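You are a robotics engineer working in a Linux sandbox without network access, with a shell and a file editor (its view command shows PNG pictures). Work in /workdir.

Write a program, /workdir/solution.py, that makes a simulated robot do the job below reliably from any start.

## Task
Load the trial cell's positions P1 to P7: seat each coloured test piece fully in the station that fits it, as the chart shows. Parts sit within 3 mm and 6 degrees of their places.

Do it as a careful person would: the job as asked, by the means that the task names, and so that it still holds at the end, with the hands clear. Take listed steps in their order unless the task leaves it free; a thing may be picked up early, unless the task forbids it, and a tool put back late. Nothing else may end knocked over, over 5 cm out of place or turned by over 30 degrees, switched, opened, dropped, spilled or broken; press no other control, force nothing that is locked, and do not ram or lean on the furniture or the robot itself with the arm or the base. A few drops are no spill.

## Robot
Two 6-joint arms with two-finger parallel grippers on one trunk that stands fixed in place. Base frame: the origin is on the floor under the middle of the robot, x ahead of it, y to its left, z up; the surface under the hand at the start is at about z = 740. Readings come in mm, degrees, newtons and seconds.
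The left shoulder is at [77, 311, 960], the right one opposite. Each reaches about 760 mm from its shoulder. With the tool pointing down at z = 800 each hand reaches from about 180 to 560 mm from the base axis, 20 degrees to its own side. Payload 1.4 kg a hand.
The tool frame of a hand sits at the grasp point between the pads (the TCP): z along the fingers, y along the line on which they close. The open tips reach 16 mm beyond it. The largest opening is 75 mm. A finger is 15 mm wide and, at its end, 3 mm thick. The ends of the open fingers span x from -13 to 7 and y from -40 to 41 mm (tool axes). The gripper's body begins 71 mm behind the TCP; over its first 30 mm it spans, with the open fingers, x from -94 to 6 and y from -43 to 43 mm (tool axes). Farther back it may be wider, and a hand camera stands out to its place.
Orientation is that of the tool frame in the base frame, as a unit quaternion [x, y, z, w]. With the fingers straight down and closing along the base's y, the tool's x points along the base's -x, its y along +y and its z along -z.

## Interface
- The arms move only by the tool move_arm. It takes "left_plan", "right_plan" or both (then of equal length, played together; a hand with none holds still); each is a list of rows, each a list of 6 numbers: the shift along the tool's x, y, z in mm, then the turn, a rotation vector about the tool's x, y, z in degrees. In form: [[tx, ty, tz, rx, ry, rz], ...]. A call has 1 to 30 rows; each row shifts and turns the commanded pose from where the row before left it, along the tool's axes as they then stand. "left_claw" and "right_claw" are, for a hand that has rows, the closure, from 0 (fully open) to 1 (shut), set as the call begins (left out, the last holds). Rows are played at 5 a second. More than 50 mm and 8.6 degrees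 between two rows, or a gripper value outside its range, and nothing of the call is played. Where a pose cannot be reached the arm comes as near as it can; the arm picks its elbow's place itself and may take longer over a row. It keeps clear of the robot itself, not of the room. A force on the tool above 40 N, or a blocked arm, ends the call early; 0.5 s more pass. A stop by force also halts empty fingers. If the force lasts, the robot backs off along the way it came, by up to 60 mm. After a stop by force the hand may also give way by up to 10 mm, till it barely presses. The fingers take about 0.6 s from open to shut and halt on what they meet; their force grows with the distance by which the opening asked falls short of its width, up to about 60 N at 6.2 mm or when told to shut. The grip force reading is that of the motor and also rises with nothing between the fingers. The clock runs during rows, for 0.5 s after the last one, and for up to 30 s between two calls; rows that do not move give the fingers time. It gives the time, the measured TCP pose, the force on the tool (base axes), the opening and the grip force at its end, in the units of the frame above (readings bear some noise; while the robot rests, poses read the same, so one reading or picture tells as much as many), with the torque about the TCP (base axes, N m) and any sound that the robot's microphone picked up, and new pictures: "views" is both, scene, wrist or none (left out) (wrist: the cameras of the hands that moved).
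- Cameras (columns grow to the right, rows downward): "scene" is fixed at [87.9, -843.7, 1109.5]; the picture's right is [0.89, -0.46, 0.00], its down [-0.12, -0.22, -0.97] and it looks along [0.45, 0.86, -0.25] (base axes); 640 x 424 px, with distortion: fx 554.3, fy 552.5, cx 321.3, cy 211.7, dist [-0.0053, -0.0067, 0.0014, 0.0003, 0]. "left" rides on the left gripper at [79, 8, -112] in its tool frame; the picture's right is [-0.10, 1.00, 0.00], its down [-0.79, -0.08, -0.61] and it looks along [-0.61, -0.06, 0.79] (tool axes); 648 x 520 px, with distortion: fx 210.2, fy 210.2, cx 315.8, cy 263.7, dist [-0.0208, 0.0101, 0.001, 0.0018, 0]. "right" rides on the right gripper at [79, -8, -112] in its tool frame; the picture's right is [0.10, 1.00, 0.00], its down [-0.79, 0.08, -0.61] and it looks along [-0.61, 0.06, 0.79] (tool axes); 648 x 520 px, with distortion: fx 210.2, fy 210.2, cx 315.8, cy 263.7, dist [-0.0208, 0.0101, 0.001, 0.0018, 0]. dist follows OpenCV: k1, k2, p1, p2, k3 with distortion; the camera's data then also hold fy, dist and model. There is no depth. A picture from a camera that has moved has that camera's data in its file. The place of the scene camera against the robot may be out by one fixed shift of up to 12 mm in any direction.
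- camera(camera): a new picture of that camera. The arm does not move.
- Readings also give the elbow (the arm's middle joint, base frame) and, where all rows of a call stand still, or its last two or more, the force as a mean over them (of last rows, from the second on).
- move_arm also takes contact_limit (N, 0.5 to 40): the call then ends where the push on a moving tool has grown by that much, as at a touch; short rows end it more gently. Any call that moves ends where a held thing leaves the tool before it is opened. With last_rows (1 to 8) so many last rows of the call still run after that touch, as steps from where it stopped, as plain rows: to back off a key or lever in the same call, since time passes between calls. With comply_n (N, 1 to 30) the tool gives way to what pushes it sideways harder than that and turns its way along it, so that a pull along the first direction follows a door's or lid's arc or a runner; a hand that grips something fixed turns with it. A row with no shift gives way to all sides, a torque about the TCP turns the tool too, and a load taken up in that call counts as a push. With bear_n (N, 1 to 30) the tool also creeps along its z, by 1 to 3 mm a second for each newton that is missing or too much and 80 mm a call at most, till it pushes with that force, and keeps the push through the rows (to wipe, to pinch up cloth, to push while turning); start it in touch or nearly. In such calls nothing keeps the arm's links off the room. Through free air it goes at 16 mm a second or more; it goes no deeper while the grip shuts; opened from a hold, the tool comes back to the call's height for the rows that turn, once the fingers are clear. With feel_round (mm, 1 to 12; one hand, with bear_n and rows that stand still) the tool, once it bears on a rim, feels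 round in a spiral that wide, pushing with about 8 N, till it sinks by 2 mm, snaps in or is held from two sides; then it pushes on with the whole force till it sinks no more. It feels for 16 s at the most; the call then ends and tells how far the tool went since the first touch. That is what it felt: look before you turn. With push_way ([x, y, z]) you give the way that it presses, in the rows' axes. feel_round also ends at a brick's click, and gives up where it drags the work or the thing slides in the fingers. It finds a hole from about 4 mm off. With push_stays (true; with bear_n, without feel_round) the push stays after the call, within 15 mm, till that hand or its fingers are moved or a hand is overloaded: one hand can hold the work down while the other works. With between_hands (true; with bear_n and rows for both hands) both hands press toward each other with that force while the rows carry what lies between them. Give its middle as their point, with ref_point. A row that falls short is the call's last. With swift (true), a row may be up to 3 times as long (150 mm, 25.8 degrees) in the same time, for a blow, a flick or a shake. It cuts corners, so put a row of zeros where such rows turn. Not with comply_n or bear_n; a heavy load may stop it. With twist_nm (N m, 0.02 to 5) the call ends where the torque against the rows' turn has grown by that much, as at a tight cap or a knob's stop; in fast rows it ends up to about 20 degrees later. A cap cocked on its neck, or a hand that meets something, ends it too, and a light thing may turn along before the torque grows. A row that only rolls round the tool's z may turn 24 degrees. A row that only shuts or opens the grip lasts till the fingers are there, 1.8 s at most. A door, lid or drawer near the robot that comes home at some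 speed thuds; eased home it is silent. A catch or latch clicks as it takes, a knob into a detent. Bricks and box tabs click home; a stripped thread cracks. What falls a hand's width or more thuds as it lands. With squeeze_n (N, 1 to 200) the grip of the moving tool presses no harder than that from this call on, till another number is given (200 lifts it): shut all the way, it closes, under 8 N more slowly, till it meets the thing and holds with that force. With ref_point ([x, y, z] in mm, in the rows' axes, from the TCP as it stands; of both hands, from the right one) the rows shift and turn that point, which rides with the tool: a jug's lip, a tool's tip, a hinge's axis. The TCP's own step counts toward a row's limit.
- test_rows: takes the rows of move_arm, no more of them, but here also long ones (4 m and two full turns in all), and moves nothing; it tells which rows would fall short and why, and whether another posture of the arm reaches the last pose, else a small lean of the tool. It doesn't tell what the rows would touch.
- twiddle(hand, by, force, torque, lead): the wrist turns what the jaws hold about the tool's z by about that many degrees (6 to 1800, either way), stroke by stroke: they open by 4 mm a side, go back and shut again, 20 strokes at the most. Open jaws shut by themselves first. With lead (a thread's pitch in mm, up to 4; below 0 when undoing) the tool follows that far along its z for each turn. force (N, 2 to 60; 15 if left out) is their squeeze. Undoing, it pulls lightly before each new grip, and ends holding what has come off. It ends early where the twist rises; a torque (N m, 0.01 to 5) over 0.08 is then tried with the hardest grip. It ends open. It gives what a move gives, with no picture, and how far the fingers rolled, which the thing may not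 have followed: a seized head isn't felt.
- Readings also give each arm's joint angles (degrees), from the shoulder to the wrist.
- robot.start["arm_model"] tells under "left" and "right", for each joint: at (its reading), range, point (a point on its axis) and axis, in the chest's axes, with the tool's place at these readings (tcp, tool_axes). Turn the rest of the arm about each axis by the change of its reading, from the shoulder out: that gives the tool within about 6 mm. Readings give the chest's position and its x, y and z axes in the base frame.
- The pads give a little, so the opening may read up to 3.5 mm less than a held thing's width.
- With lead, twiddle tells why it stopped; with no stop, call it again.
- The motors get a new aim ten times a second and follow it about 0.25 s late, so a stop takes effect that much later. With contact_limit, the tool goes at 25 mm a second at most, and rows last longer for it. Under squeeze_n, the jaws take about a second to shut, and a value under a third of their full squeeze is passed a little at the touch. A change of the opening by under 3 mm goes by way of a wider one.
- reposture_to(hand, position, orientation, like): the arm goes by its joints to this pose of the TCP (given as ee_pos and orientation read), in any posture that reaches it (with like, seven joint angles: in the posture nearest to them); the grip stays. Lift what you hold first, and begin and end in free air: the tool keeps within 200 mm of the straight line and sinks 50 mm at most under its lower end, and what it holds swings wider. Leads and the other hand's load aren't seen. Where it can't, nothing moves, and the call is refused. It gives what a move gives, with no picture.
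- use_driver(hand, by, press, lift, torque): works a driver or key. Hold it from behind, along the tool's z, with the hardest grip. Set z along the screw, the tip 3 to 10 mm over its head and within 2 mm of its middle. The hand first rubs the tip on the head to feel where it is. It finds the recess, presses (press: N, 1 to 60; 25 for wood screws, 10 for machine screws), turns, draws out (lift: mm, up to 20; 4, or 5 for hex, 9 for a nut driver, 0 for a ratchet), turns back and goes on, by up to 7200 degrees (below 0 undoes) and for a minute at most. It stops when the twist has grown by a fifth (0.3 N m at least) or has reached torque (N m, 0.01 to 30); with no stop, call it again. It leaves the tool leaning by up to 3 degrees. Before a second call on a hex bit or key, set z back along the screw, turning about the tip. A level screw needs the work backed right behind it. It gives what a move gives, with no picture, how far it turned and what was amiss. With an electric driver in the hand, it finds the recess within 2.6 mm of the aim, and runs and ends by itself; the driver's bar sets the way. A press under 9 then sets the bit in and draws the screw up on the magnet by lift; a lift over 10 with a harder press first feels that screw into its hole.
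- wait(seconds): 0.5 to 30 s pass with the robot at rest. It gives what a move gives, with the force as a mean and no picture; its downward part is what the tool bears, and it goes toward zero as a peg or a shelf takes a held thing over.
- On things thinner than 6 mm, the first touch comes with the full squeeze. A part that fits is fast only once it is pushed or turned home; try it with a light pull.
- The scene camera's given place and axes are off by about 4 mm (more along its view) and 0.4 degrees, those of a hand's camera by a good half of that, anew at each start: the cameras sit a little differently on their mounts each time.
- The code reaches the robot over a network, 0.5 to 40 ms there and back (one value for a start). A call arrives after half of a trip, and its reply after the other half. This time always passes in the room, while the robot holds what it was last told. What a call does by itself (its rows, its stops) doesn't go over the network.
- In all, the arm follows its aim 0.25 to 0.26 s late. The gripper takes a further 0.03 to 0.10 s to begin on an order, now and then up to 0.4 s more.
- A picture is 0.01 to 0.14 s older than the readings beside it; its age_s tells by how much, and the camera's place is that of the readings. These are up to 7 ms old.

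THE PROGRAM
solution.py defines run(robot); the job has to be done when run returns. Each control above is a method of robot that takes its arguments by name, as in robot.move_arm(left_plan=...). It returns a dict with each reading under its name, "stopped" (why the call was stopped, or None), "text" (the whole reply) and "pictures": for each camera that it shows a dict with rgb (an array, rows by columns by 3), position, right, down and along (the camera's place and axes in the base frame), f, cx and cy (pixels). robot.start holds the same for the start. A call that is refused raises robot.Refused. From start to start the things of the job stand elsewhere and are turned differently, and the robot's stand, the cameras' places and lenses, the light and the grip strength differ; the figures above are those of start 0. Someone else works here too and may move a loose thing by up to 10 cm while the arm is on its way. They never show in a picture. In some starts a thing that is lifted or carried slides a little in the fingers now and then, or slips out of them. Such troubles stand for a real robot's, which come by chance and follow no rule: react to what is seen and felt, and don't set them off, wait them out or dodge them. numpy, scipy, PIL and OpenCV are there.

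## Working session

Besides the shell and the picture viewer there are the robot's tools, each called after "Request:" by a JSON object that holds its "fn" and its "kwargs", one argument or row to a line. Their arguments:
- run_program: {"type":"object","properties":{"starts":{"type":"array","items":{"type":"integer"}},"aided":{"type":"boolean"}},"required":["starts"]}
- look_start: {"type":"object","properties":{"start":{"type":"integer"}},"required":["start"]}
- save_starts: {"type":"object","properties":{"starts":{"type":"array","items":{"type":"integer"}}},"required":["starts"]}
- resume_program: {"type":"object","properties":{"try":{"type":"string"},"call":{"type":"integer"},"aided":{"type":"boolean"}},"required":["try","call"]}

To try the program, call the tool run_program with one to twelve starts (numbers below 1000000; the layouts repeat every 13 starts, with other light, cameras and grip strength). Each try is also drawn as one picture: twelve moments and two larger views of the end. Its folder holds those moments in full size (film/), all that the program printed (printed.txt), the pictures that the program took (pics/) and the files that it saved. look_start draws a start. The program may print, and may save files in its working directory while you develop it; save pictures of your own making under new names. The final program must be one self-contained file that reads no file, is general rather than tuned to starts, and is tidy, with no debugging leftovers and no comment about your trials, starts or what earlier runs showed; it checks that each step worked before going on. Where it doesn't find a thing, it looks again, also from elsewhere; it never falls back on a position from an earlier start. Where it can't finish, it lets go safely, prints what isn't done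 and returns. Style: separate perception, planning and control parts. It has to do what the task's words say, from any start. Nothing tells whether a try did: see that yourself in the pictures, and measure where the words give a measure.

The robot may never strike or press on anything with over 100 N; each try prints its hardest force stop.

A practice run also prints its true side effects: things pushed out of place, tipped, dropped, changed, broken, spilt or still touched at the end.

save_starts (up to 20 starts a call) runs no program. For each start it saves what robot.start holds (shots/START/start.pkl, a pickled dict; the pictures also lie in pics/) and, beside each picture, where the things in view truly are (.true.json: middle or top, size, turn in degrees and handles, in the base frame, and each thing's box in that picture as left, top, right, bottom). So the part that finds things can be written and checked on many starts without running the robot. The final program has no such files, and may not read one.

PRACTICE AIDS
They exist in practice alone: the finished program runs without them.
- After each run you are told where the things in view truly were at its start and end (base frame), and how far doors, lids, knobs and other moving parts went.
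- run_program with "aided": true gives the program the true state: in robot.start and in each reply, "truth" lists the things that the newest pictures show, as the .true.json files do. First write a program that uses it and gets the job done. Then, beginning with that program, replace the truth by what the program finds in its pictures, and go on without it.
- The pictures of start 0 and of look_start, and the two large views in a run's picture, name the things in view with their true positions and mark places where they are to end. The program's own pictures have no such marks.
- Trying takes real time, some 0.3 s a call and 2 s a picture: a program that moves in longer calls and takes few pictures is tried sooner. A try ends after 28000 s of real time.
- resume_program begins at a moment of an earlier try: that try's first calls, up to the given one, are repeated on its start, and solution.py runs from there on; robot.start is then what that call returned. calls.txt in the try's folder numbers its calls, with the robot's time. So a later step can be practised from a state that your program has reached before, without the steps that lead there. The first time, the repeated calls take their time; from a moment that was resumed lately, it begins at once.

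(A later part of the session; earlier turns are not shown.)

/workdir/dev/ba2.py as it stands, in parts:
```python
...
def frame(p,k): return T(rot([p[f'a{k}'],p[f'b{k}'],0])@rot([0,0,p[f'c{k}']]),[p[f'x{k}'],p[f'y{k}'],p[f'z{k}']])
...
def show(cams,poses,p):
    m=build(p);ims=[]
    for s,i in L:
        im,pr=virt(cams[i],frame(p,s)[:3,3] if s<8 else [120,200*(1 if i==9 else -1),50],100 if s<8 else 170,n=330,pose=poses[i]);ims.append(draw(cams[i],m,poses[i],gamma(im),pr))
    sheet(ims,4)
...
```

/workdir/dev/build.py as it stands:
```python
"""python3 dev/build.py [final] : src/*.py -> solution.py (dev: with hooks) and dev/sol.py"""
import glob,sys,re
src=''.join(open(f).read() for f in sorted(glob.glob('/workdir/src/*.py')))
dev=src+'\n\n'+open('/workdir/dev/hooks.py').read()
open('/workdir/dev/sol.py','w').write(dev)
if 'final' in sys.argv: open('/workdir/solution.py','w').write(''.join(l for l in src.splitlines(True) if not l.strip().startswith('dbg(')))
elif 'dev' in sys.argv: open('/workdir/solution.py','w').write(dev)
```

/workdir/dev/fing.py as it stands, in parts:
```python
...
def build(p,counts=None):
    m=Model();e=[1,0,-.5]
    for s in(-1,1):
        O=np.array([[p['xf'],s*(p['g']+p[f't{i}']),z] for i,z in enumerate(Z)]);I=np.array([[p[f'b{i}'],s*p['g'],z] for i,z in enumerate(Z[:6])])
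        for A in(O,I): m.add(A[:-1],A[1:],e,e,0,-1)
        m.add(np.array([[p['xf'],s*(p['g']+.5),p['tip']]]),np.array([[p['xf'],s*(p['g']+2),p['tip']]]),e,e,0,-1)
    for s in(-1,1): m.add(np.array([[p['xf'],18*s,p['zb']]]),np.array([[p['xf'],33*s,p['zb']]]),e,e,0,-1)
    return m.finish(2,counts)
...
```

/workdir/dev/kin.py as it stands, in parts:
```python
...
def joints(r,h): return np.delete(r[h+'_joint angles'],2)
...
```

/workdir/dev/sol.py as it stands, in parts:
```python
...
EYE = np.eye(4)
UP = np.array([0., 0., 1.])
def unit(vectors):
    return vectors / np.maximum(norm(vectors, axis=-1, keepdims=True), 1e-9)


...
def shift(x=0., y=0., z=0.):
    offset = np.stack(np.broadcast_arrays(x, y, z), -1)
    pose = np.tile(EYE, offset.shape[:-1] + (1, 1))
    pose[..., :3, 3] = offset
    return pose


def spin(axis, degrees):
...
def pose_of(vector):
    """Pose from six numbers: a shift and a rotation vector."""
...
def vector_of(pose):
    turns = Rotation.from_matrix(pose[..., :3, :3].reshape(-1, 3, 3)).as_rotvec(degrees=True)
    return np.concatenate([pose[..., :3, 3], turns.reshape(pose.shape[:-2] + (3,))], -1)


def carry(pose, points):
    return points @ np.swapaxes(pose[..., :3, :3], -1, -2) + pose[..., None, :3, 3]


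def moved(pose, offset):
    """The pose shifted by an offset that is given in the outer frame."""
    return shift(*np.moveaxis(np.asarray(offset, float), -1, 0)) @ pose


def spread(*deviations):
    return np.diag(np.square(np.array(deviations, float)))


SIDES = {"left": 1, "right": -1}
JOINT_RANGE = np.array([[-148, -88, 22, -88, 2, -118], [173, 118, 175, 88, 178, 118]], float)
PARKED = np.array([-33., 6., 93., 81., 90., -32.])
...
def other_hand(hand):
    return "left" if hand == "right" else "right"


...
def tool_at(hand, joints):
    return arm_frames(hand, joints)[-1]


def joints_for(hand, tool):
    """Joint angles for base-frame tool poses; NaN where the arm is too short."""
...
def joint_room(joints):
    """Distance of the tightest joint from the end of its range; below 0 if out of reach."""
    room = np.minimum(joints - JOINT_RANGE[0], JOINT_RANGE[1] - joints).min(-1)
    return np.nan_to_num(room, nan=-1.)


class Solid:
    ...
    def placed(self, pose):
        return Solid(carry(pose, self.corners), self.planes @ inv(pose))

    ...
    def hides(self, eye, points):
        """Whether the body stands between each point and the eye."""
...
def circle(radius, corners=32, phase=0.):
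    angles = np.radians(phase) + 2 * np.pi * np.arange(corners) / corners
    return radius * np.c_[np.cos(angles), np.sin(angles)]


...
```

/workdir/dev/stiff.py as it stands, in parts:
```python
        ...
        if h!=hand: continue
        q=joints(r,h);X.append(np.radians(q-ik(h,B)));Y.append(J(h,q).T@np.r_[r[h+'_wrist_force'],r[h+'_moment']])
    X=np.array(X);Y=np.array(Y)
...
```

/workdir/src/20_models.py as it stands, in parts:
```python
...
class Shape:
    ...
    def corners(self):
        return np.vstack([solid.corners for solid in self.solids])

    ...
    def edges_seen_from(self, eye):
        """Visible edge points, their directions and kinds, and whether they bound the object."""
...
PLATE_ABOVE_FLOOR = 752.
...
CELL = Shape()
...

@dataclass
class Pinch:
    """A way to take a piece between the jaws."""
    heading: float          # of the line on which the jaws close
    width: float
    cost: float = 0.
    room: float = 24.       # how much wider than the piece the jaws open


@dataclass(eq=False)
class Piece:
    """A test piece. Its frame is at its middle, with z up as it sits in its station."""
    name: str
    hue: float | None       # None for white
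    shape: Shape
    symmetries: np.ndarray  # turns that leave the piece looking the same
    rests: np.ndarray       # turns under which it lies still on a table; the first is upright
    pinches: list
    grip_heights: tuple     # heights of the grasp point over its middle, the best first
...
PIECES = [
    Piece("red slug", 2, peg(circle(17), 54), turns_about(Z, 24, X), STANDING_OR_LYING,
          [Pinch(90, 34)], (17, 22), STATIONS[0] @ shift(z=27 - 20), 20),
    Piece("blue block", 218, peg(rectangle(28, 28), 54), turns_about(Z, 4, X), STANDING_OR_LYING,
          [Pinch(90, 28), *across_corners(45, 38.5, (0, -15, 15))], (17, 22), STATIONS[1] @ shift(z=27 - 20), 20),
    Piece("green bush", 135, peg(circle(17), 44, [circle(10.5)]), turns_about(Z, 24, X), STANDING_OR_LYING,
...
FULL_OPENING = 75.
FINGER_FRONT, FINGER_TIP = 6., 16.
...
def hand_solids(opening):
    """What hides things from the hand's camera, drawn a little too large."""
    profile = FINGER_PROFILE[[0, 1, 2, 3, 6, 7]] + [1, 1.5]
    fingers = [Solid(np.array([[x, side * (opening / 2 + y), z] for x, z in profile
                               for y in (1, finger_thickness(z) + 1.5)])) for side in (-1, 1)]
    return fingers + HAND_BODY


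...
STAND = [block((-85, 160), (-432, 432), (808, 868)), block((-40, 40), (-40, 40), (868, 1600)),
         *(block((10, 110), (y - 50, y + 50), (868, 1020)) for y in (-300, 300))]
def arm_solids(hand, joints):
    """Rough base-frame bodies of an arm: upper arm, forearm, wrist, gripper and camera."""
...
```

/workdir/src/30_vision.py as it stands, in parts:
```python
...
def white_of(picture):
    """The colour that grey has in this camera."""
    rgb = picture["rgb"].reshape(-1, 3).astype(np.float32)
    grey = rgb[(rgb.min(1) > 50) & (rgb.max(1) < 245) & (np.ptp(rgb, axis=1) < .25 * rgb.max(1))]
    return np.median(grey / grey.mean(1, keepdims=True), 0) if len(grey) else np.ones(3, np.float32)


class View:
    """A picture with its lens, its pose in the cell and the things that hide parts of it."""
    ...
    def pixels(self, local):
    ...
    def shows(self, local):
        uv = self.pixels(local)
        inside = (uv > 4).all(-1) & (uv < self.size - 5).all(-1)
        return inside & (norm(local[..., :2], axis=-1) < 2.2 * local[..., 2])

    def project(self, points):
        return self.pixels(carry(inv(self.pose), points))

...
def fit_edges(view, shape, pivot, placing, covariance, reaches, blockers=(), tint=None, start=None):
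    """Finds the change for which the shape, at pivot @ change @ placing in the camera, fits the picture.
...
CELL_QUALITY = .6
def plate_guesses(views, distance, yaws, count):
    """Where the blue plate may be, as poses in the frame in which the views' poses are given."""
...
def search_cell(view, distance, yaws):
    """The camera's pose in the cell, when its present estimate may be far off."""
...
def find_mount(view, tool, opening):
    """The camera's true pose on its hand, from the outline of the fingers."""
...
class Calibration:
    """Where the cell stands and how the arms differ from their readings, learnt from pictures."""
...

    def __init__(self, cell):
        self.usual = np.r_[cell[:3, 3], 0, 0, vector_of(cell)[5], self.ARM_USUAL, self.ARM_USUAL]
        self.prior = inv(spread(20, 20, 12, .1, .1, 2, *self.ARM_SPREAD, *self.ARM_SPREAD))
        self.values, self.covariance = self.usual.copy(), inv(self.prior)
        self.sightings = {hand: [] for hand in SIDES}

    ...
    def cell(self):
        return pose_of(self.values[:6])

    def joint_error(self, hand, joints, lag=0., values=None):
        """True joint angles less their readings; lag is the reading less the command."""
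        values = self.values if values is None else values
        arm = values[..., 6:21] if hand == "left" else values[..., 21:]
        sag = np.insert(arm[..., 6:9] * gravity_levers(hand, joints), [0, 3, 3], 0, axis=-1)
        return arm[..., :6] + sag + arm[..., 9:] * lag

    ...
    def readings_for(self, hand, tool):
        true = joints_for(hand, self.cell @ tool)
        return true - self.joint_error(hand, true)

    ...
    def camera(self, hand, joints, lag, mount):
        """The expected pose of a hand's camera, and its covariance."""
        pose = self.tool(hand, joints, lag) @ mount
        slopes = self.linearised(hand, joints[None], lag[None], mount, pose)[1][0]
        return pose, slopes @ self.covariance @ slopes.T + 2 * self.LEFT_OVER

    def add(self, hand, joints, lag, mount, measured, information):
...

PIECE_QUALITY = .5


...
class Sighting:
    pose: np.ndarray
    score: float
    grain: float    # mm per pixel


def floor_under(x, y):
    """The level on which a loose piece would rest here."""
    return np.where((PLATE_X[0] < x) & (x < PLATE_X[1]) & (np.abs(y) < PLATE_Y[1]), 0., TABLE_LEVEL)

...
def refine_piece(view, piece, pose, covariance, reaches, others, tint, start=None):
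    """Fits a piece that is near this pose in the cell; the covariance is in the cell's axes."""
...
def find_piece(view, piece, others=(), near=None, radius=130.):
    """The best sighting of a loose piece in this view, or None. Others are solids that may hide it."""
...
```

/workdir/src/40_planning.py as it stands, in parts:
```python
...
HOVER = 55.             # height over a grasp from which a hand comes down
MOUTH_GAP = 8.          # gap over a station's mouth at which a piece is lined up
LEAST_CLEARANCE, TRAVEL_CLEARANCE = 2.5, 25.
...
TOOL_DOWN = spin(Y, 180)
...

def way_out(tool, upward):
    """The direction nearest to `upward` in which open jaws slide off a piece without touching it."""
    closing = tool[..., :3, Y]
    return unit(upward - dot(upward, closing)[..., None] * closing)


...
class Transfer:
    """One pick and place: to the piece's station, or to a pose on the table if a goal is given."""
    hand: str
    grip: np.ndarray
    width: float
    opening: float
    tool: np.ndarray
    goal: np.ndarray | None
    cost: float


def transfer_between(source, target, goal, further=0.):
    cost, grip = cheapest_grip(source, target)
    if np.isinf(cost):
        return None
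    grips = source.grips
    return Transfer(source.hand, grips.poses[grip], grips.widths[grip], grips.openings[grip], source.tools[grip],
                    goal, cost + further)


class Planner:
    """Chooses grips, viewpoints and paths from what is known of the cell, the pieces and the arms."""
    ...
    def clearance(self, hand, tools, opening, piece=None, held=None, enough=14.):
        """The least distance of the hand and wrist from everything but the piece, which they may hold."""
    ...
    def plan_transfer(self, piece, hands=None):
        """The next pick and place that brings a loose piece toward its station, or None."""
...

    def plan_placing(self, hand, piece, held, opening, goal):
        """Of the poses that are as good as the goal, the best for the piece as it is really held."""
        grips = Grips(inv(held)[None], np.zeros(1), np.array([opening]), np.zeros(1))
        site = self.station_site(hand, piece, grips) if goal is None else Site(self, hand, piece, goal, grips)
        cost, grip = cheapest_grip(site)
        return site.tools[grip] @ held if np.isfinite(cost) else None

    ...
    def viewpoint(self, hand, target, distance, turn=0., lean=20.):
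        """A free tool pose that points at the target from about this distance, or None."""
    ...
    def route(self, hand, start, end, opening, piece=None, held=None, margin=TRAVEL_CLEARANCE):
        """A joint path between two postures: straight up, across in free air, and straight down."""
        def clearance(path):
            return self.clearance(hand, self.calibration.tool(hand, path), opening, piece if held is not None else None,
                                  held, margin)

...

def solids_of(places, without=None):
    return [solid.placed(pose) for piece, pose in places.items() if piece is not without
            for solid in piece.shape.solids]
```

```bash
cd /workdir/src; cat > 35_observer.py <<'E'


def nearest_equivalent(piece, pose, reference):
    """Of the poses in which the piece looks the same, the one turned least from the reference."""
    poses = pose @ piece.symmetries
    return poses[np.einsum("nij,ij->n", poses[:, :3, :3], reference[:3, :3]).argmax()]


def solids_of(places, without=None):
    return [solid.placed(pose) for piece, pose in places.items() if piece is not without
            for solid in piece.shape.solids]


def squared_up(held, heading):
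    """The pose in the tool that a piece takes when jaws close on it along this heading of its own."""
    line = held[:3, :3] @ spin(Z, heading)[:3, X]
    line *= np.sign(line[Y])
    axis = np.cross(line, EYE[:3, Y])
    turned = pose_of(np.r_[0, 0, 0, unit(axis) * np.degrees(np.arcsin(norm(axis)))]) @ held
    return moved(turned, [0, -turned[Y, 3], 0])


class Observer:
    """Keeps what the cameras have told: the calibration and the places of the pieces."""

    def __init__(self, start, arms):
        self.arms, self.places, self.sightings = arms, {}, {}
        self.whites = {name: white_of(picture) for name, picture in start["pictures"].items()}
        self.mounts = {hand: find_mount(View(start["pictures"][hand], self.whites[hand]),
                                        tool_at(hand, arm.joints), arm.opening) for hand, arm in arms.items()}
        self.calibration = Calibration()
        self.scene_pose = None

    def view(self, camera, picture):
        """A view whose pose is still the one that the robot gave, in the base frame."""
        view = View(picture, self.whites[camera])
        solids = list(STAND)
        for hand, arm in self.arms.items():
            links = arm_solids(hand, arm.joints + self.calibration.joint_error(hand, arm.joints))
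            solids += links[:1] if hand == camera else links
        if camera in self.arms:
            arm, mount = self.arms[camera], self.mounts[camera]
            view.pose = self.calibration.cell @ self.calibration.tool(camera, arm.joints, arm.lag) @ mount
            view.robot = [solid.placed(inv(mount)) for solid in hand_solids(arm.opening)]
        view.robot += [solid.placed(inv(view.pose)) for solid in solids]
        return view

    def guess_cell(self, views):
        """Starts the calibration from the blue plate that these base-frame views show."""
        level = shift(400, 0, PLATE_ABOVE_FLOOR)
        for view in views:
            view.pose = inv(level) @ view.pose
        self.calibration.restart(level @ plate_guesses(views, 700, np.arange(-90, 91, 3), 1)[0])

    def scene_view(self, picture):
        view = self.view("scene", picture)
        view.pose = inv(self.calibration.cell) @ view.pose
        if self.scene_pose is None:
            quality, pose = search_cell(view, 40, np.arange(-4, 5, 2))
            self.scene_pose = pose if quality > CELL_QUALITY else None
        if self.scene_pose is not None:
            view.pose = self.scene_pose
        return view

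    def hand_view(self, hand, picture, piece=None, held=None, learn=True):
        """A view from a hand, which may hold a piece, fitted to the cell where enough of that shows."""
        arm, mount, view = self.arms[hand], self.mounts[hand], self.view(hand, picture)
        expected, covariance = self.calibration.camera(hand, arm.joints, arm.lag, mount)
        view.pose, start = expected, None
        blockers = [solid.placed(inv(expected)) for solid in solids_of(self.places, piece)]
        if piece is not None:
            blockers += [solid.placed(inv(mount) @ held) for solid in piece.shape.solids]
        doubt = np.sqrt(np.diag(covariance)[3:].max())
        if doubt > 1:
            quality, pose = search_cell(view, 120, np.arange(-15, 16, 3))
            start = vector_of(inv(pose) @ expected) if quality > CELL_QUALITY else None
        for looseness, reaches in ((1, (5, 3, 2, 2)), (25, (14, 10, 7, 5, 3, 2, 2))):
            fit = fit_edges(view, CELL, EYE, inv(expected), looseness * covariance, reaches, blockers, start=start)
            view.registered = fit.quality > CELL_QUALITY and fit.count > (200 if doubt > 1 else 80)
            if view.registered or fit.count < 200:
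                break
        dbg("view", self, hand, view, fit, expected, picture)
        if view.registered:
            view.pose = expected @ inv(fit.change)
            if learn:
                self.calibration.add(hand, arm.joints, arm.lag, mount, view.pose, fit.information)
        return view

    def knows(self, hand):
        return bool(self.calibration.sightings[hand])

    def spot(self, view, piece, anywhere=False):
        """Looks for a loose piece near its last place, or anywhere; returns the sighting."""
        last = self.places.get(piece)
        near = None if anywhere or last is None else last[:3, 3]
        sighting = find_piece(view, piece, solids_of(self.places, piece), near)
        dbg("spot", view, piece, sighting)
        return sighting if sighting and sighting.score > (.78 if piece.hue is None else .66) else None

    def take_note(self, view, pieces, anywhere=False):
        """Updates the places of these loose pieces from a view, where it is the better witness."""
        for piece in pieces:
            new, old = self.spot(view, piece, anywhere), self.sightings.get(piece)
            if new is None:
                continue
            elsewhere = old is not None and norm(new.pose[:3, 3] - old.pose[:3, 3]) > 40
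            if old is None or new.worth > old.worth or (elsewhere and not anywhere and new.score > .85):
                self.note(piece, new)

    def note(self, piece, sighting):
        self.places[piece], self.sightings[piece] = sighting.pose, sighting

    def forget(self, piece):
        self.places.pop(piece, None)
        self.sightings.pop(piece, None)

    def held_pose(self, view, hand, piece, guesses):
        """The pose of a held piece in the tool, from guesses of it; None if it cannot be made out."""
        mount, tint = self.mounts[hand], view.tint(piece)
        near = [solid.placed(inv(view.pose)) for solid in (*CELL.solids, *solids_of(self.places, piece))]

        def fit_from(guess, covariance, reaches, start=None):
            fit = fit_edges(view, piece.shape, inv(mount), guess, covariance, reaches, near, tint, start)
            return fit.quality * (fit.count > 25), fit.change @ guess

        def best_of(fits):
            return max(fits, key=lambda found: found[0])

        best = best_of(fit_from(guess, spread(2, .5, 2, .7, 2, .7), (6, 4, 3, 2, 2)) for guess in guesses)
        if best[0] < HELD_QUALITY:
            slides = [(x, 0, z, 0, turn, 0) for x in (-6, 0, 6) for z in (-4, 4, 12) for turn in (-20, 0, 20)]
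            best = best_of([best, *(fit_from(guesses[0], spread(10, .7, 10, 2, 20, 3), (8, 6, 4, 3, 2, 2), slide)
                                    for slide in slides)])
        dbg("held", self, view, hand, piece, guesses, best)
        return best[1] if best[0] > PIECE_QUALITY else None

    def station_pose(self, view, piece):
        """The pose of a piece that stands in its station, at whatever depth; None if it is not there."""
        others, tint = solids_of(self.places, piece), view.tint(piece)
        fits = [refine_piece(view, piece, piece.seat @ shift(z=height), spread(2, 2, 5, 1.5, 1.5, 1.5),
                             (5, 4, 3, 2, 2), others, tint) for height in np.arange(0, piece.stroke + 3, 5)]
        pose, fit = max(fits, key=lambda found: found[1].quality * (found[1].count > 25))
        dbg("station", view, piece, pose, fit)
        return pose if fit.quality > HELD_QUALITY - .1 and fit.count > 25 else None
E
cat > 50_control.py <<'E'


# ========================================================================================= control

STICKING = np.array([.55, 1.8, 1.3, 1.05, 1., .8])    # how far a command must lead each joint to start it
SLIDING = np.array([.35, 1.65, 1., 1., .75, .75])     # and to keep it going
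SHAKE = STICKING * [1, 1, -1, 1, 1, 1]
STILL = [0.] * 6


class Mishap(Exception):
    """A step did not go as planned; the job looks again and goes on from what it finds."""


def rows_between(poses):
    """Rows for move_arm that lead through these tool poses, each within a row's limits."""
    rows = []
    for step in inv(poses[:-1]) @ poses[1:]:
        change = vector_of(step)
        count = int(max(norm(change[:3]) / 49, norm(change[3:]) / 8.4)) + 1
        parts = pose_of(np.arange(count + 1)[:, None] / count * change)
        rows += vector_of(inv(parts[:-1]) @ parts[1:]).tolist()
    return rows


def resampled(path, costs, parts):
    """Points at these fractions of a path, measured by the costs of its steps."""
    way = np.r_[0, np.cumsum(costs + 1e-9)]
    return np.stack([np.interp(parts * way[-1], way, column) for column in path.T], -1)


class Arm:
    """One soft arm, driven by its joint readings against the friction in its joints."""

    def __init__(self, robot, hand):
        self.robot, self.hand = robot, hand
        self.read(robot.start)
        self.command = self.joints.copy()
        self.droop = np.array([0, .15, .45, -.12, 0, 0])   # where the joints come to rest, from the command
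        self.gripped = None                                # the opening at which a piece was taken

    @property
    def lag(self):
        return np.clip(self.joints - self.command, -1.5 * STICKING, 1.5 * STICKING)

    def read(self, reply):
        tool = shift(*reply[f"{self.hand}_ee_pos"])
        tool[:3, :3] = Rotation.from_quat(reply[f"{self.hand}_orientation"]).as_matrix()
        coarse = np.delete(reply[f"{self.hand}_joint angles"], 2)
        fine = joints_for(self.hand, tool)
        self.joints = fine if np.abs(fine - coarse).max() < .5 else coarse
        self.opening = reply[f"{self.hand}_gripper_width"]
        self.reply = reply

    def send(self, rows, **options):
        for first in range(0, len(rows), 30):
            self.read(self.robot.move_arm(**{f"{self.hand}_plan": rows[first:first + 30]}, **options))
            dbg("sent", self)
            if self.reply["stopped"]:
                reason = self.reply["stopped"]
                self.take_over()
                raise Mishap(f"the {self.hand} arm was stopped: {reason}")
        if self.gripped is not None and self.opening < self.gripped / 2:
            raise Mishap(f"the {self.hand} hand has lost its piece")

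    def take_over(self):
        """Makes the command known again after a call that ended early."""
        self.command = self.joints.copy()
        try:
            self.read(self.robot.reposture_to(hand=self.hand, position=self.reply[f"{self.hand}_ee_pos"],
                                              orientation=self.reply[f"{self.hand}_orientation"]))
        except self.robot.Refused:
            pass

    def play(self, commands):
        commands = np.clip(np.vstack([self.command, commands]), JOINT_RANGE[0] - [0, 0, 4, 0, 0, 0], JOINT_RANGE[1])
        self.command = commands[-1]
        self.send(rows_between(tool_at(self.hand, commands)))

    def follow(self, path, speed=1.):
        """Goes along a joint path, with the commands leading by what friction takes."""
        steps = np.diff(tool_at(self.hand, path)[:, :3, 3], axis=0)
        costs = np.maximum(norm(steps, axis=1) / 30, norm(np.diff(path, axis=0), axis=1) / 5.5) / speed
        count = int(costs.sum()) + 4
        pace = np.minimum(np.minimum(np.arange(count) + 1, np.arange(count)[::-1] + .5), 3)
        aims = resampled(path, costs, np.r_[0, np.cumsum(pace)] / pace.sum())
        ways = np.clip(np.diff(aims, axis=0) / (.03 * pace[:, None]), -1, 1)
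        commands = aims[1:] - self.droop + ways * SLIDING
        self.play(np.vstack([commands, commands[-1]]))
        dbg("follow", self, path[-1], ways[-1])

    def creep(self, path, strength, calming=8):
        """Goes along a joint path, a point a row, with a dying shake that frees the joints from friction."""
        aims = np.vstack([path, np.repeat(path[-1:], calming, 0)])
        sizes = np.r_[np.full(len(path), strength), np.linspace(strength, .55, calming + 1)[1:]]
        beats = sizes * (-1) ** (np.arange(len(aims)) // 2)
        self.play(np.vstack([aims + beats[:, None] * SHAKE, aims[-1]]) - self.droop)
        dbg("creep", self, path, strength)

    def settle(self, joints):
        """Comes to rest at these joint angles, in free air."""
        self.creep(joints[None], 1.25, 11)
        self.droop += .4 * np.clip(self.joints - joints, -.6, .6)

    def relax(self):
        """Stops pressing, without moving."""
        self.play(self.joints[None] - self.droop)

    def open(self, opening):
        self.gripped = None
        self.send([STILL], **{f"{self.hand}_claw": 1 - min(opening / FULL_OPENING, 1)})

    def grip(self):
        self.send([STILL], **{f"{self.hand}_claw": 1.})

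    def picture(self):
        return self.robot.camera(camera=self.hand)["pictures"][self.hand]
E
cat > 55_hand.py <<'E'


class Hand:
    """An arm that works in the cell's frame, guided by its camera."""

    def __init__(self, arm, observer, planner):
        self.name, self.arm, self.observer, self.planner = arm.hand, arm, observer, planner
        self.calibration = observer.calibration
        self.trim = np.zeros(6)     # what the last picture showed the calibration to be off by, here
        self.piece = self.held = None
        self.jaws = FULL_OPENING    # the opening with which the piece was taken

    @property
    def tool(self):
        return self.calibration.tool(self.name, self.arm.joints + self.trim, self.arm.lag)

    def look(self, touching=False):
        view = self.observer.hand_view(self.name, self.arm.picture(), self.piece, self.held, not touching)
        seen = joints_for(self.name, self.calibration.cell @ view.pose @ inv(self.observer.mounts[self.name]))
        self.trim = np.nan_to_num(seen - self.arm.joints - self.calibration.joint_error(self.name, self.arm.joints, self.arm.lag))
        return view

    # ---- moves

    def line_to(self, tool, step):
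        path = self.planner.line(self.name, self.tool, tool, step) - self.trim
        if joint_room(path).min() < -1e-3:
            raise Mishap(f"the {self.name} hand cannot reach its aim")
        return path

    def travel_to_joints(self, joints, margin=TRAVEL_CLEARANCE):
        self.trim = np.zeros(6)
        if np.abs(joints - self.arm.joints).max() > 2:
            self.arm.follow(self.planner.route(self.name, self.arm.joints, joints, self.arm.opening, self.piece,
                                               self.held, margin))

    def travel(self, tool, margin=TRAVEL_CLEARANCE):
        self.travel_to_joints(self.calibration.readings_for(self.name, tool), margin)

    def park(self):
        self.travel_to_joints(PARKED)

    def stride(self, tool):
        """Goes straight to a pose, to a few millimetres."""
        self.arm.follow(self.line_to(tool, 8.), .5)

    def settle(self, tool):
        """Goes straight to a pose in free air, to about a millimetre."""
        if norm(tool[:3, 3] - self.tool[:3, 3]) > 12:
            self.stride(tool)
        self.arm.settle(self.line_to(tool, 100.)[-1])

    def creep(self, tool, step=2., strength=1.05):
        """Goes slowly and straight to a pose, giving way to what it meets."""
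        self.arm.creep(self.line_to(tool, step)[1:], strength)

    def withdraw(self, distance, upward=UP):
        """Draws the hand straight up, as far as the arm allows."""
        tool = self.tool
        path = self.planner.line(self.name, tool, moved(tool, distance * way_out(tool, upward))) - self.trim
        path = path[:1 + np.cumprod(joint_room(path[1:]) > 0).sum()]
        if len(path) > 1:
            self.arm.follow(path, .5)

    # ---- picking

    def sight(self, piece, reference):
        """Looks at the piece that the hand is about to take; its pose, turned like the reference."""
        view = self.look()
        sighting = self.observer.spot(view, piece)
        if sighting is None:
            raise Mishap(f"the {piece.name} is no longer where it was")
        self.observer.note(piece, sighting)
        return nearest_equivalent(piece, sighting.pose, reference)

    def pick(self, piece, plan):
        """Comes down on a piece from the hover over it, takes it and lifts it."""
        pose = self.observer.places[piece]
        relative, upward = inv(pose) @ plan.tool, way_out(plan.tool, UP)
        leeway = np.array([3., min(4., (plan.opening - plan.width) / 4), 2.5])
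        for height, tries in ((plan.depth + 8, 3), (0, 4)):
            for attempt in range(tries):
                aim = moved(pose @ relative, height * upward)
                if height:
                    self.settle(aim)
                else:
                    self.creep(aim, 3.)
                previous, pose = pose, self.sight(piece, pose)
                if norm(pose[:3, 3] - previous[:3, 3]) > 12:
                    raise Mishap(f"the {piece.name} has moved")
                miss = vector_of(inv(moved(pose @ relative, height * upward)) @ self.tool)
                dbg("pick", piece, height, miss)
                if (np.abs(miss[:3]) < leeway * [1 + height / 20, 1, 1 + height / 20]).all() and norm(miss[3:]) < 4:
                    break
        before = inv(self.tool) @ pose
        self.arm.grip()
        dbg("gripped", self, piece, plan, before)
        if not .6 * plan.width < self.arm.opening < plan.width + 6:
            raise Mishap(f"the jaws did not close on the {piece.name}")
        self.piece, self.jaws, self.arm.gripped = piece, plan.opening, self.arm.opening
        self.held = squared_up(before, plan.heading_in(before))
        self.observer.forget(piece)
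        self.withdraw(HOVER)
        self.feel_hold(self.look(), [moved(before, [0, -before[Y, 3], 0])])

    def feel_hold(self, view, guesses=()):
        """Measures how the piece sits in the jaws."""
        held = self.observer.held_pose(view, self.name, self.piece, [self.held, *guesses])
        if held is not None:
            self.held = held
        return held is not None

    # ---- placing

    def miss(self, goal):
        """Shift and turn of the held piece from a goal, in the goal's axes, at the piece's lower end."""
        foot = shift(z=self.piece.shape.corners[:, Z].min() * np.sign((goal[:3, Z] @ UP)))
        return vector_of(inv(goal @ foot) @ self.tool @ self.held @ foot)

    def line_up(self, goal, tolerance):
        """Brings the held piece to a pose in free air."""
        for attempt in range(6):
            self.settle(goal @ inv(self.held))
            self.feel_hold(self.look())
            miss = self.miss(goal)
            dbg("line_up", self, miss)
            slack = tolerance * (1 + attempt / 4)
            if norm(miss[:2]) < slack and norm(miss[3:]) < slack and abs(miss[Z]) < 4:
                return

    def come_over(self, goal, height, upward):
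        """Carries the piece over its goal; returns the like pose that suits the way it is held."""
        for _ in range(3):
            pose = self.planner.plan_placing(self.name, self.piece, self.held, self.jaws, goal)
            if pose is None:
                raise Mishap(f"the {self.piece.name} cannot be placed as it is held")
            planned = self.held
            self.travel(moved(pose, height * upward) @ inv(planned))
            self.feel_hold(self.look())
            slide = vector_of(inv(planned) @ self.held)
            if norm(slide[:3]) < 4 and norm(slide[3:]) < 5:
                break
        return pose

    def let_go(self, upward):
        piece, pose = self.piece, self.tool @ self.held
        self.arm.relax()
        self.arm.open(self.jaws)
        self.piece = self.held = None
        self.observer.places[piece] = pose
        self.creep(moved(self.tool, 15 * way_out(self.tool, upward)), 4.)
        self.withdraw(35, upward)

    def put_down(self, goal):
        """Stands the held piece on the table."""
        pose = self.come_over(goal, HOVER, UP)
        self.line_up(moved(pose, 10 * UP), 2.5)
        self.creep(moved(pose, -4 * UP) @ inv(self.held))
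        self.let_go(UP)

    def insert(self):
        """Puts the held piece into its station, pushes it home and lets go."""
        piece, axis = self.piece, self.piece.seat[:3, Z]
        seat = self.come_over(None, piece.stroke + 30, axis)

        def over_seat(height):
            return moved(seat, height * axis)

        def height_now():
            self.feel_hold(self.look(touching=True))
            dbg("inside", self, self.miss(seat))
            return ((self.tool @ self.held)[:3, 3] - seat[:3, 3]) @ axis

        for _ in range(6):
            self.line_up(over_seat(piece.stroke + MOUTH_GAP), .8)
            self.creep(over_seat(piece.stroke - 10) @ inv(self.held), 1.5)
            if height_now() < piece.stroke - 4:
                break
            self.creep(over_seat(piece.stroke + MOUTH_GAP) @ inv(self.held), 4.)
        else:
            raise Mishap(f"the {piece.name} does not go into its station")
        for push in (6, 12, 20):
            self.creep(over_seat(-push) @ inv(self.held), 2.)
            if height_now() < 1.5:
                break
        self.let_go(axis)
E
cat > 60_job.py <<'E'


# ============================================================================================= job

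SEATED = 1.8    # height over its seat up to which a piece counts as home


class Job:
    def __init__(self, robot):
        self.robot = robot
        arms = {hand: Arm(robot, hand) for hand in SIDES}
        self.observer = Observer(robot.start, arms)
        self.places = self.observer.places
        self.planner = Planner(self.observer.calibration, self.places)
        self.hands = {hand: Hand(arm, self.observer, self.planner) for hand, arm in arms.items()}
        self.seated = []

    @property
    def loose(self):
        return [piece for piece in PIECES if piece not in self.seated]

    def use(self, name):
        """Hands the work to one arm; the other one goes out of its way."""
        self.hands[other_hand(name)].park()
        return self.hands[name]

    def scene_view(self):
        return self.observer.scene_view(self.robot.camera(camera="scene")["pictures"]["scene"])

    def look_at(self, name, target, distance, turn=0., lean=20.):
        """A view of a point from one hand, or None if the arm cannot get one."""
        tool = self.planner.viewpoint(name, target, distance, turn, lean)
        if tool is None:
            return None
        hand = self.use(name)
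        hand.travel(tool, 50.)
        return hand.look()

    def survey(self):
        """Finds the cell, calibrates each arm on it and notes where the pieces stand."""
        pictures = self.robot.start["pictures"]
        self.observer.guess_cell([self.observer.view(name, picture) for name, picture in pictures.items()])
        for name in SIDES:
            self.observer.hand_view(name, pictures[name])
        for name, side in SIDES.items():
            for target, turn, lean in (((110, 0, 0), 0, 35), ((-40, 150 * side, 0), 50 * side, 10),
                                       ((30, 330 * side, 0), -40 * side, 25)):
                view = self.look_at(name, target, 220, turn, lean)
                if view and self.observer.knows(name):
                    self.observer.take_note(view, PIECES, anywhere=True)
        self.planner.hands = [name for name in SIDES if self.observer.knows(name)]
        dbg("surveyed", self)

    def search(self, piece):
        """Looks for a piece whose place is not known."""
        targets = [(x, y, 0) for y in (0, 250, -250, 480, -480) for x in (30, -180)]
        self.observer.take_note(self.scene_view(), [piece], anywhere=True)
        for target in targets:
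            for name in self.planner.hands:
                if piece in self.places:
                    return True
                view = self.look_at(name, target, 200)
                if view:
                    self.observer.take_note(view, [piece], anywhere=True)
        return piece in self.places

    def approach(self, piece):
        """Brings a hand over a piece, wherever that has got to meanwhile; returns the plan for it."""
        plan = self.planner.plan_transfer(piece)
        for _ in range(6):
            if plan is None:
                raise Mishap(f"no grip reaches the {piece.name}")
            dbg("plan", self, piece, plan)
            hand, planned = self.use(plan.hand), self.places[piece]
            hand.travel(moved(plan.tool, HOVER * way_out(plan.tool, UP)))
            hand.arm.open(plan.opening)
            view = hand.look()
            self.observer.take_note(view, [other for other in self.loose if other is not piece and other in self.places])
            sighting = self.observer.spot(view, piece)
            if sighting is None:
                self.observer.forget(piece)
                raise Mishap(f"the {piece.name} is not where it was")
            self.observer.note(piece, sighting)
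            change = sighting.pose @ inv(nearest_equivalent(piece, planned, sighting.pose))
            adapted = change @ plan.tool
            if norm(adapted[:3, 3] - plan.tool[:3, 3]) < 10 and norm(vector_of(change)[3:]) < 8:
                plan.tool = adapted
                if self.planner.still_good(plan, piece):
                    return plan
            plan = self.planner.plan_transfer(piece)
        raise Mishap(f"the {piece.name} does not stay put")

    def transfer(self, piece):
        plan = self.approach(piece)
        hand = self.hands[plan.hand]
        hand.pick(piece, plan)
        if plan.goal is None:
            hand.insert()
            pose = self.observer.station_pose(hand.look(), piece)
            if pose is not None:
                self.places[piece] = pose
                self.seated.append(piece)
        else:
            hand.put_down(plan.goal)
            self.observer.take_note(hand.look(), [piece])

    def recover(self):
        for hand in self.hands.values():
            if hand.piece is not None:
                piece = hand.piece
                hand.piece = hand.held = None
                self.observer.forget(piece)
                hand.arm.open(hand.jaws)
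                hand.withdraw(HOVER)

    def load(self, piece):
        for _ in range(5):
            if piece in self.seated:
                return
            try:
                if piece not in self.places and not self.search(piece):
                    return
                self.transfer(piece)
            except Mishap as mishap:
                print(mishap)
                self.recover()

    def run(self):
        self.survey()
        for piece in PIECES:
            self.load(piece)
        for hand in self.hands.values():
            hand.park()


def run(robot):
    dbg("start", robot)
    Job(robot).run()
E
python3 - <<'E'
p='/workdir/src/30_vision.py';s=open(p).read()
s=s.replace('''    def __init__(self, cell):
        self.usual = np.r_[cell[:3, 3], 0, 0, vector_of(cell)[5], self.ARM_USUAL, self.ARM_USUAL]
        self.prior = inv(spread(20, 20, 12, .1, .1, 2, *self.ARM_SPREAD, *self.ARM_SPREAD))
''','''    def __init__(self):
        self.prior = inv(spread(30, 30, 10, .1, .1, 4, *self.ARM_SPREAD, *self.ARM_SPREAD))
        self.restart(EYE)

    def restart(self, cell):
        self.usual = np.r_[cell[:3, 3], 0, 0, vector_of(cell)[5], self.ARM_USUAL, self.ARM_USUAL]
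''')
s=s.replace("PIECE_QUALITY = .5\n","PIECE_QUALITY, HELD_QUALITY = .5, .72\n")
s=s.replace('''    grain: float    # mm per pixel
''','''    grain: float    # mm per pixel

    @property
    def worth(self):
        return self.score - .08 * self.grain
''')
open(p,'w').write(s)
p='/workdir/src/40_planning.py';s=open(p).read()
s=s[:s.index('\n\ndef solids_of')]
s=s.replace('''    grip: np.ndarray
    width: float
    opening: float
    tool: np.ndarray
    goal: np.ndarray | None
    cost: float
''','''    grip: np.ndarray    # the tool in the piece's frame
    width: float
    opening: float
    tool: np.ndarray    # the tool in the cell as it takes the piece
    goal: np.ndarray | None
    cost: float
''')
s=s.replace('''    def plan_placing(self''','''    def still_good(self, plan, piece):
        """Whether a planned grasp is still within reach and clear of everything."""
        line = moved(plan.tool, np.linspace(0, HOVER, 5)[:, None] * way_out(plan.tool, UP))
        return (joint_room(self.calibration.readings_for(plan.hand, line)).min() > 4
                and self.clearance(plan.hand, line, plan.opening, piece).min() > LEAST_CLEARANCE - .5)

    def plan_placing(self''')
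open(p,'w').write(s)
p='/workdir/src/35_observer.py';s=open(p).read()
s=s.replace('''def squared_up(held, heading):
    """The pose in the tool that a piece takes when jaws close on it along this heading of its own."""
    line = held[:3, :3] @ spin(Z, heading)[:3, X]
    line *= np.sign(line[Y])
    axis''','''def squared_up(piece, held, pinch):
    """The pose in the tool that a piece takes when the jaws close on it with this pinch."""
    lines = held[:3, :3] @ piece.symmetries[:, :3, :3] @ spin(Z, pinch.heading)[:3, X]
    line = lines[lines[:, Y].argmax()]
    axis''')
open(p,'w').write(s)
p='/workdir/src/55_hand.py';s=open(p).read()
s=s.replace("self.held = squared_up(before, plan.heading_in(before))","self.held = squared_up(piece, before, plan.pinch)")
s=s.replace("for height, tries in ((plan.depth + 8, 3), (0, 4)):","top = carry(pose, piece.shape.corners)[:, Z].max()\n        for height, tries in ((top - plan.tool[Z, 3] + FINGER_TIP + 8, 3), (0, 4)):")
s=s.replace("plan.width","plan.pinch.width").replace("(plan.opening - plan.pinch.width) / 4","plan.pinch.room / 4").replace("plan.opening","plan.pinch.opening")
open(p,'w').write(s)
p='/workdir/src/60_job.py';s=open(p).read()
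s=s.replace("plan.opening","plan.pinch.opening");open(p,'w').write(s)
p='/workdir/src/20_models.py';s=open(p).read()
s=s.replace('''    room: float = 24.       # how much wider than the piece the jaws open
''','''    room: float = 24.       # how much wider than the piece the jaws open

    @property
    def opening(self):
        return self.width + self.room
''');open(p,'w').write(s)
p='/workdir/src/40_planning.py';s=open(p).read()
a=s.index('@dataclass\nclass Grips');b=s.index('def way_out')
s=s[:a]+'''@dataclass
class Grips:
    """Ways to hold a piece: tool poses in the piece's frame, with their pinches, openings and costs."""
    poses: np.ndarray
    pinches: np.ndarray
    openings: np.ndarray
    costs: np.ndarray


def grips_of(piece):
    grips = [(spin(Z, pinch.heading - 90) @ shift(z=height) @ spin(Y, -lean) @ TOOL_DOWN @ shift(2, 0, -short),
              pinch, pinch.opening, pinch.cost + ((lean - 10) / 32) ** 2 + .5 * rank + (short / 5) ** 1.3)
             for pinch in piece.pinches for lean in range(-65, 71, 5)
             for rank, height in enumerate(piece.grip_heights) for short in (0, 5, 10, 14)]
    return Grips(*(np.array(column) for column in zip(*grips)))


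'''+s[b:]
s=s.replace('''    grip: np.ndarray    # the tool in the piece's frame
    width: float
    opening: float
    tool: np.ndarray    # the tool in the cell as it takes the piece
''','''    pinch: Pinch
    tool: np.ndarray    # the tool's pose as it takes the piece
''')
s=s.replace('''    grips = source.grips
    return Transfer(source.hand, grips.poses[grip], grips.widths[grip], grips.openings[grip], source.tools[grip],
                    goal, cost + further)''','''    return Transfer(source.hand, source.grips.pinches[grip], source.tools[grip], goal, cost + further)''')
s=s.replace("plan.opening","plan.pinch.opening").replace("Grips(inv(held)[None], np.zeros(1),","Grips(inv(held)[None], np.array([None]),")
open(p,'w').write(s)
E
cat > ../dev/hooks.py <<'E'
import os,pickle,time,atexit,traceback
cv2.setNumThreads(1)
np.set_printoptions(precision=1,suppress=True,linewidth=170)
_S=dict(t=0,n=0,log=[],views=0,robot=None)
def _out(*a):
    with open('log.txt','a') as f: print(f"{_S['t']:6.1f}",*a,file=f)
def _rec(*a):
    with open('rec.pkl','ab') as f: pickle.dump((_S['t'],)+a,f)
def _crop(view,piece,pose,tag):
    """pose: piece in cell"""
    uv=view.project(pose[None,:3,3])[0];r=int(np.clip(55*view.focal[0]/max(norm(pose[:3,3]-view.pose[:3,3]),60),25,90))
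    k=300/(2*r);M=np.array([[k,0,150-k*uv[0]],[0,k,150-k*uv[1]]])
    im=cv2.warpAffine(view.image,M,(300,300),flags=cv2.INTER_CUBIC).clip(0,255);im=(255*(im/255)**.7).astype(np.uint8)
    for shape,P,col in((CELL,EYE,(0,255,255)),(piece.shape,pose,(0,255,0) if piece.hue!=135 else (255,0,0))):
        pts=shape.edges_seen_from((inv(P)@view.pose)[:3,3])[0];loc=carry(inv(view.pose)@P,pts);ok=view.shows(loc)
        for s in list(view.robot)+([x.placed(inv(view.pose)@pose) for x in piece.shape.solids] if shape is CELL else []): ok&=~s.hides(np.zeros(3),loc)
        for p in view.pixels(loc[ok])*k+M[:,2]:
            if np.abs(p).max()<400: cv2.circle(im,tuple((p*8).astype(int)),4,col,-1,cv2.LINE_AA,3)
    cv2.putText(im,f"{_S['views']} {tag}",(3,14),0,.45,(255,255,0));os.makedirs('dbg',exist_ok=True)
    _S['n']+=1;cv2.imwrite(f"dbg/{_S['n']:03d}_v{_S['views']}_{tag.split()[0]}_{piece.name.split()[-1]}.jpg",im[...,::-1])
def dbg(kind,*a):
    if kind=='start': _S['robot']=a[0];return
    if _S['robot'] is None: return
    if kind=='sent':
        arm=a[0];_S['t']=arm.reply['t']
        if arm.reply['stopped']: _out('STOP',arm.reply['text'][:400])
    elif kind=='mount': _out('mount',vector_of(a[0].change),round(a[0].quality,2))
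    elif kind=='view':
        ob,hand,view,fit,exp,pic=a;_S['views']+=1;arm=ob.arms[hand]
        _out(f"v{_S['views']} {hand[0]} q{fit.quality:.2f} n{fit.count}",vector_of(fit.change),'' if view.registered else 'UNREG')
        _rec('view',_S['views'],hand,{**{k:v for k,v in pic.items() if k!='rgb'},'png':cv2.imencode('.png',pic['rgb'])[1]},ob.whites[hand],exp@inv(fit.change) if view.registered else exp,fit.information,view.registered,ob.mounts[hand],arm.joints,arm.command,arm.opening,{p.name:v for p,v in ob.places.items()},ob.calibration.values)
    elif kind=='spot':
        view,piece,s=a
        if s is not None and s.grain<1.1: _crop(view,piece,s.pose,f'spot {s.score:.2f}');_out('  spot',piece.name,f'{s.score:.2f}',vector_of(s.pose));_rec('spot',_S['views'],piece.name,s.pose,s.score)
    elif kind=='held':
        ob,view,hand,piece,g,(q,held)=a;P=view.pose@inv(ob.mounts[hand])@held
        _crop(view,piece,P,f'held {q:.2f}');_out(f'  held q{q:.2f} chg',vector_of(held@inv(g[0])));_rec('held',_S['views'],piece.name,held,g[0],q)
    elif kind=='station':
        view,piece,pose,fit=a;_crop(view,piece,pose,f'station {fit.quality:.2f}');_out('  STATION',piece.name,f'q{fit.quality:.2f} n{fit.count}',vector_of(inv(piece.seat)@pose));_rec('station',_S['views'],piece.name,pose,fit.quality)
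    elif kind=='follow':
        arm,aim,ways=a;_rec('follow',arm.hand,aim,ways,arm.joints,arm.command,arm.droop.copy(),arm.gripped)
    elif kind=='creep':
        arm,path,st=a;_rec('creep',arm.hand,path,st,arm.joints,arm.command,arm.droop.copy(),arm.gripped)
    elif kind=='pick': _out('  pick',a[0].name,f'h{a[1]:.0f}',a[2])
    elif kind=='gripped':
        hand,piece,plan,before=a;_out('GRIP',piece.name,hand.arm.opening,'want',plan.pinch.width,'at',before[:3,3]);_rec('gripped',piece.name,before,hand.arm.opening)
    elif kind in('line_up','inside'): _out(' ',kind,a[1],'F',a[0].arm.reply[a[0].name+'_wrist_force']);_rec(kind,a[0].piece.name,a[1])
    elif kind=='plan':
        job,piece,plan=a;_out('PLAN',piece.name,plan.hand,f'lean {np.degrees(np.arccos(-plan.tool[2,2])):.0f} w{plan.pinch.width:.0f} c{plan.cost:.1f}',plan.tool[:3,3],'->',None if plan.goal is None else plan.goal[:3,3])
    elif kind=='surveyed':
        j=a[0];c=j.observer.calibration;_out('cell',c.values[:6],'L',c.values[6:15],'R',c.values[21:30])
        for p,s in j.observer.sightings.items(): _out('  ',p.name,(c.cell@s.pose)[:3,3],f'{s.score:.2f} {s.grain:.1f}')
    else: _out(kind,*a)
E
cd ../dev; python3 build.py dev; python3 -c "import sol"
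```

```text
(no output)
```

Request:
{"fn": "run_program", "kwargs": {
  "starts": [5,4]
}}

```text
start 5: the program ran to its end; ended at 1182 s after 560 calls; force stops 0; side effects: none; picture: runs/010_start5/film.png
truly, at the start (base frame, mm): round slug middle [652.0, 311.0, 767.0], turned -98.0 degrees; square block middle [520.0, -314.0, 767.0], turned -32.0 degrees; hollow bush middle [426.0, -277.0, 762.0], turned -148.0 degrees; hexagon plug middle [481.0, 404.0, 768.0], turned 7.0 degrees; short shaft middle [458.0, 327.0, 755.0], turned 96.0 degrees; flat key middle [547.0, 436.0, 764.0], turned 105.0 degrees; two-hole link middle [507.0, -455.0, 751.0], turned -72.0 degrees
truly, at the end (base frame, mm): round slug middle [513.0, 165.0, 787.0], turned -112.0 degrees; square block middle [608.0, 110.0, 837.0], turned -59.0 degrees; hollow bush middle [512.0, 55.0, 798.0], turned -117.0 degrees; hexagon plug middle [594.0, 0.0, 851.0], turned -32.0 degrees; short shaft middle [512.0, -55.0, 787.0], turned 109.0 degrees; flat key middle [646.0, -95.0, 772.0], turned 90.0 degrees; two-hole link middle [507.0, -455.0, 751.0], turned -72.0 degrees
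the blue block is no longer where it was
the orange shaft is no longer where it was
the orange shaft is no longer where it was
the orange shaft does not go into its station
the orange shaft is not where it was
no grip reaches the orange shaft
the purple key does not go into its station
the white link is no longer where it was
the white link is no longer where it was
the white link is no longer where it was
the white link is no longer where it was
the white link is no longer where it was

start 4: the program ran to its end; ended at 569 s after 286 calls; force stops 0; side effects: none; picture: runs/010_start4/film.png
truly, at the start (base frame, mm): round slug middle [341.0, -171.0, 767.0], turned 58.0 degrees; square block middle [101.0, -693.0, 767.0], turned -85.0 degrees; hollow bush middle [230.0, -740.0, 762.0], turned -95.0 degrees; hexagon plug middle [655.0, -257.0, 768.0], turned 131.0 degrees; short shaft middle [606.0, -72.0, 755.0], turned -110.0 degrees; flat key middle [558.0, -146.0, 764.0], turned -81.0 degrees; two-hole link middle [104.0, -496.0, 751.0], turned 83.0 degrees
truly, at the end (base frame, mm): round slug middle [444.0, -351.0, 787.0], turned 28.0 degrees; square block middle [472.0, -458.0, 837.0], turned -16.0 degrees; hollow bush middle [230.0, -740.0, 762.0], turned -95.0 degrees; hexagon plug middle [385.0, -526.0, 851.0], turned 103.0 degrees; short shaft middle [606.0, -72.0, 755.0], turned -110.0 degrees; flat key middle [323.0, -607.0, 823.0], turned -135.0 degrees; two-hole link middle [148.0, -443.0, 751.0], turned 91.0 degrees; position chart middle [541.0, -716.0, 873.0], turned -142.0 degrees
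the green bush is no longer where it was
the green bush is not where it was
the green bush is no longer where it was
the green bush is no longer where it was
the green bush is no longer where it was
the orange shaft is no longer where it was
the orange shaft is no longer where it was
the orange shaft is no longer where it was
the orange shaft is no longer where it was
the orange shaft is no longer where it was
the right arm was stopped: stopped in row 9 (right hand): the held thing left the tool; the commanded pose is now the measured one
the white link is not where it was
no grip reaches the white link
no grip reaches the white link
no grip reaches the white link
no grip reaches the white link
```

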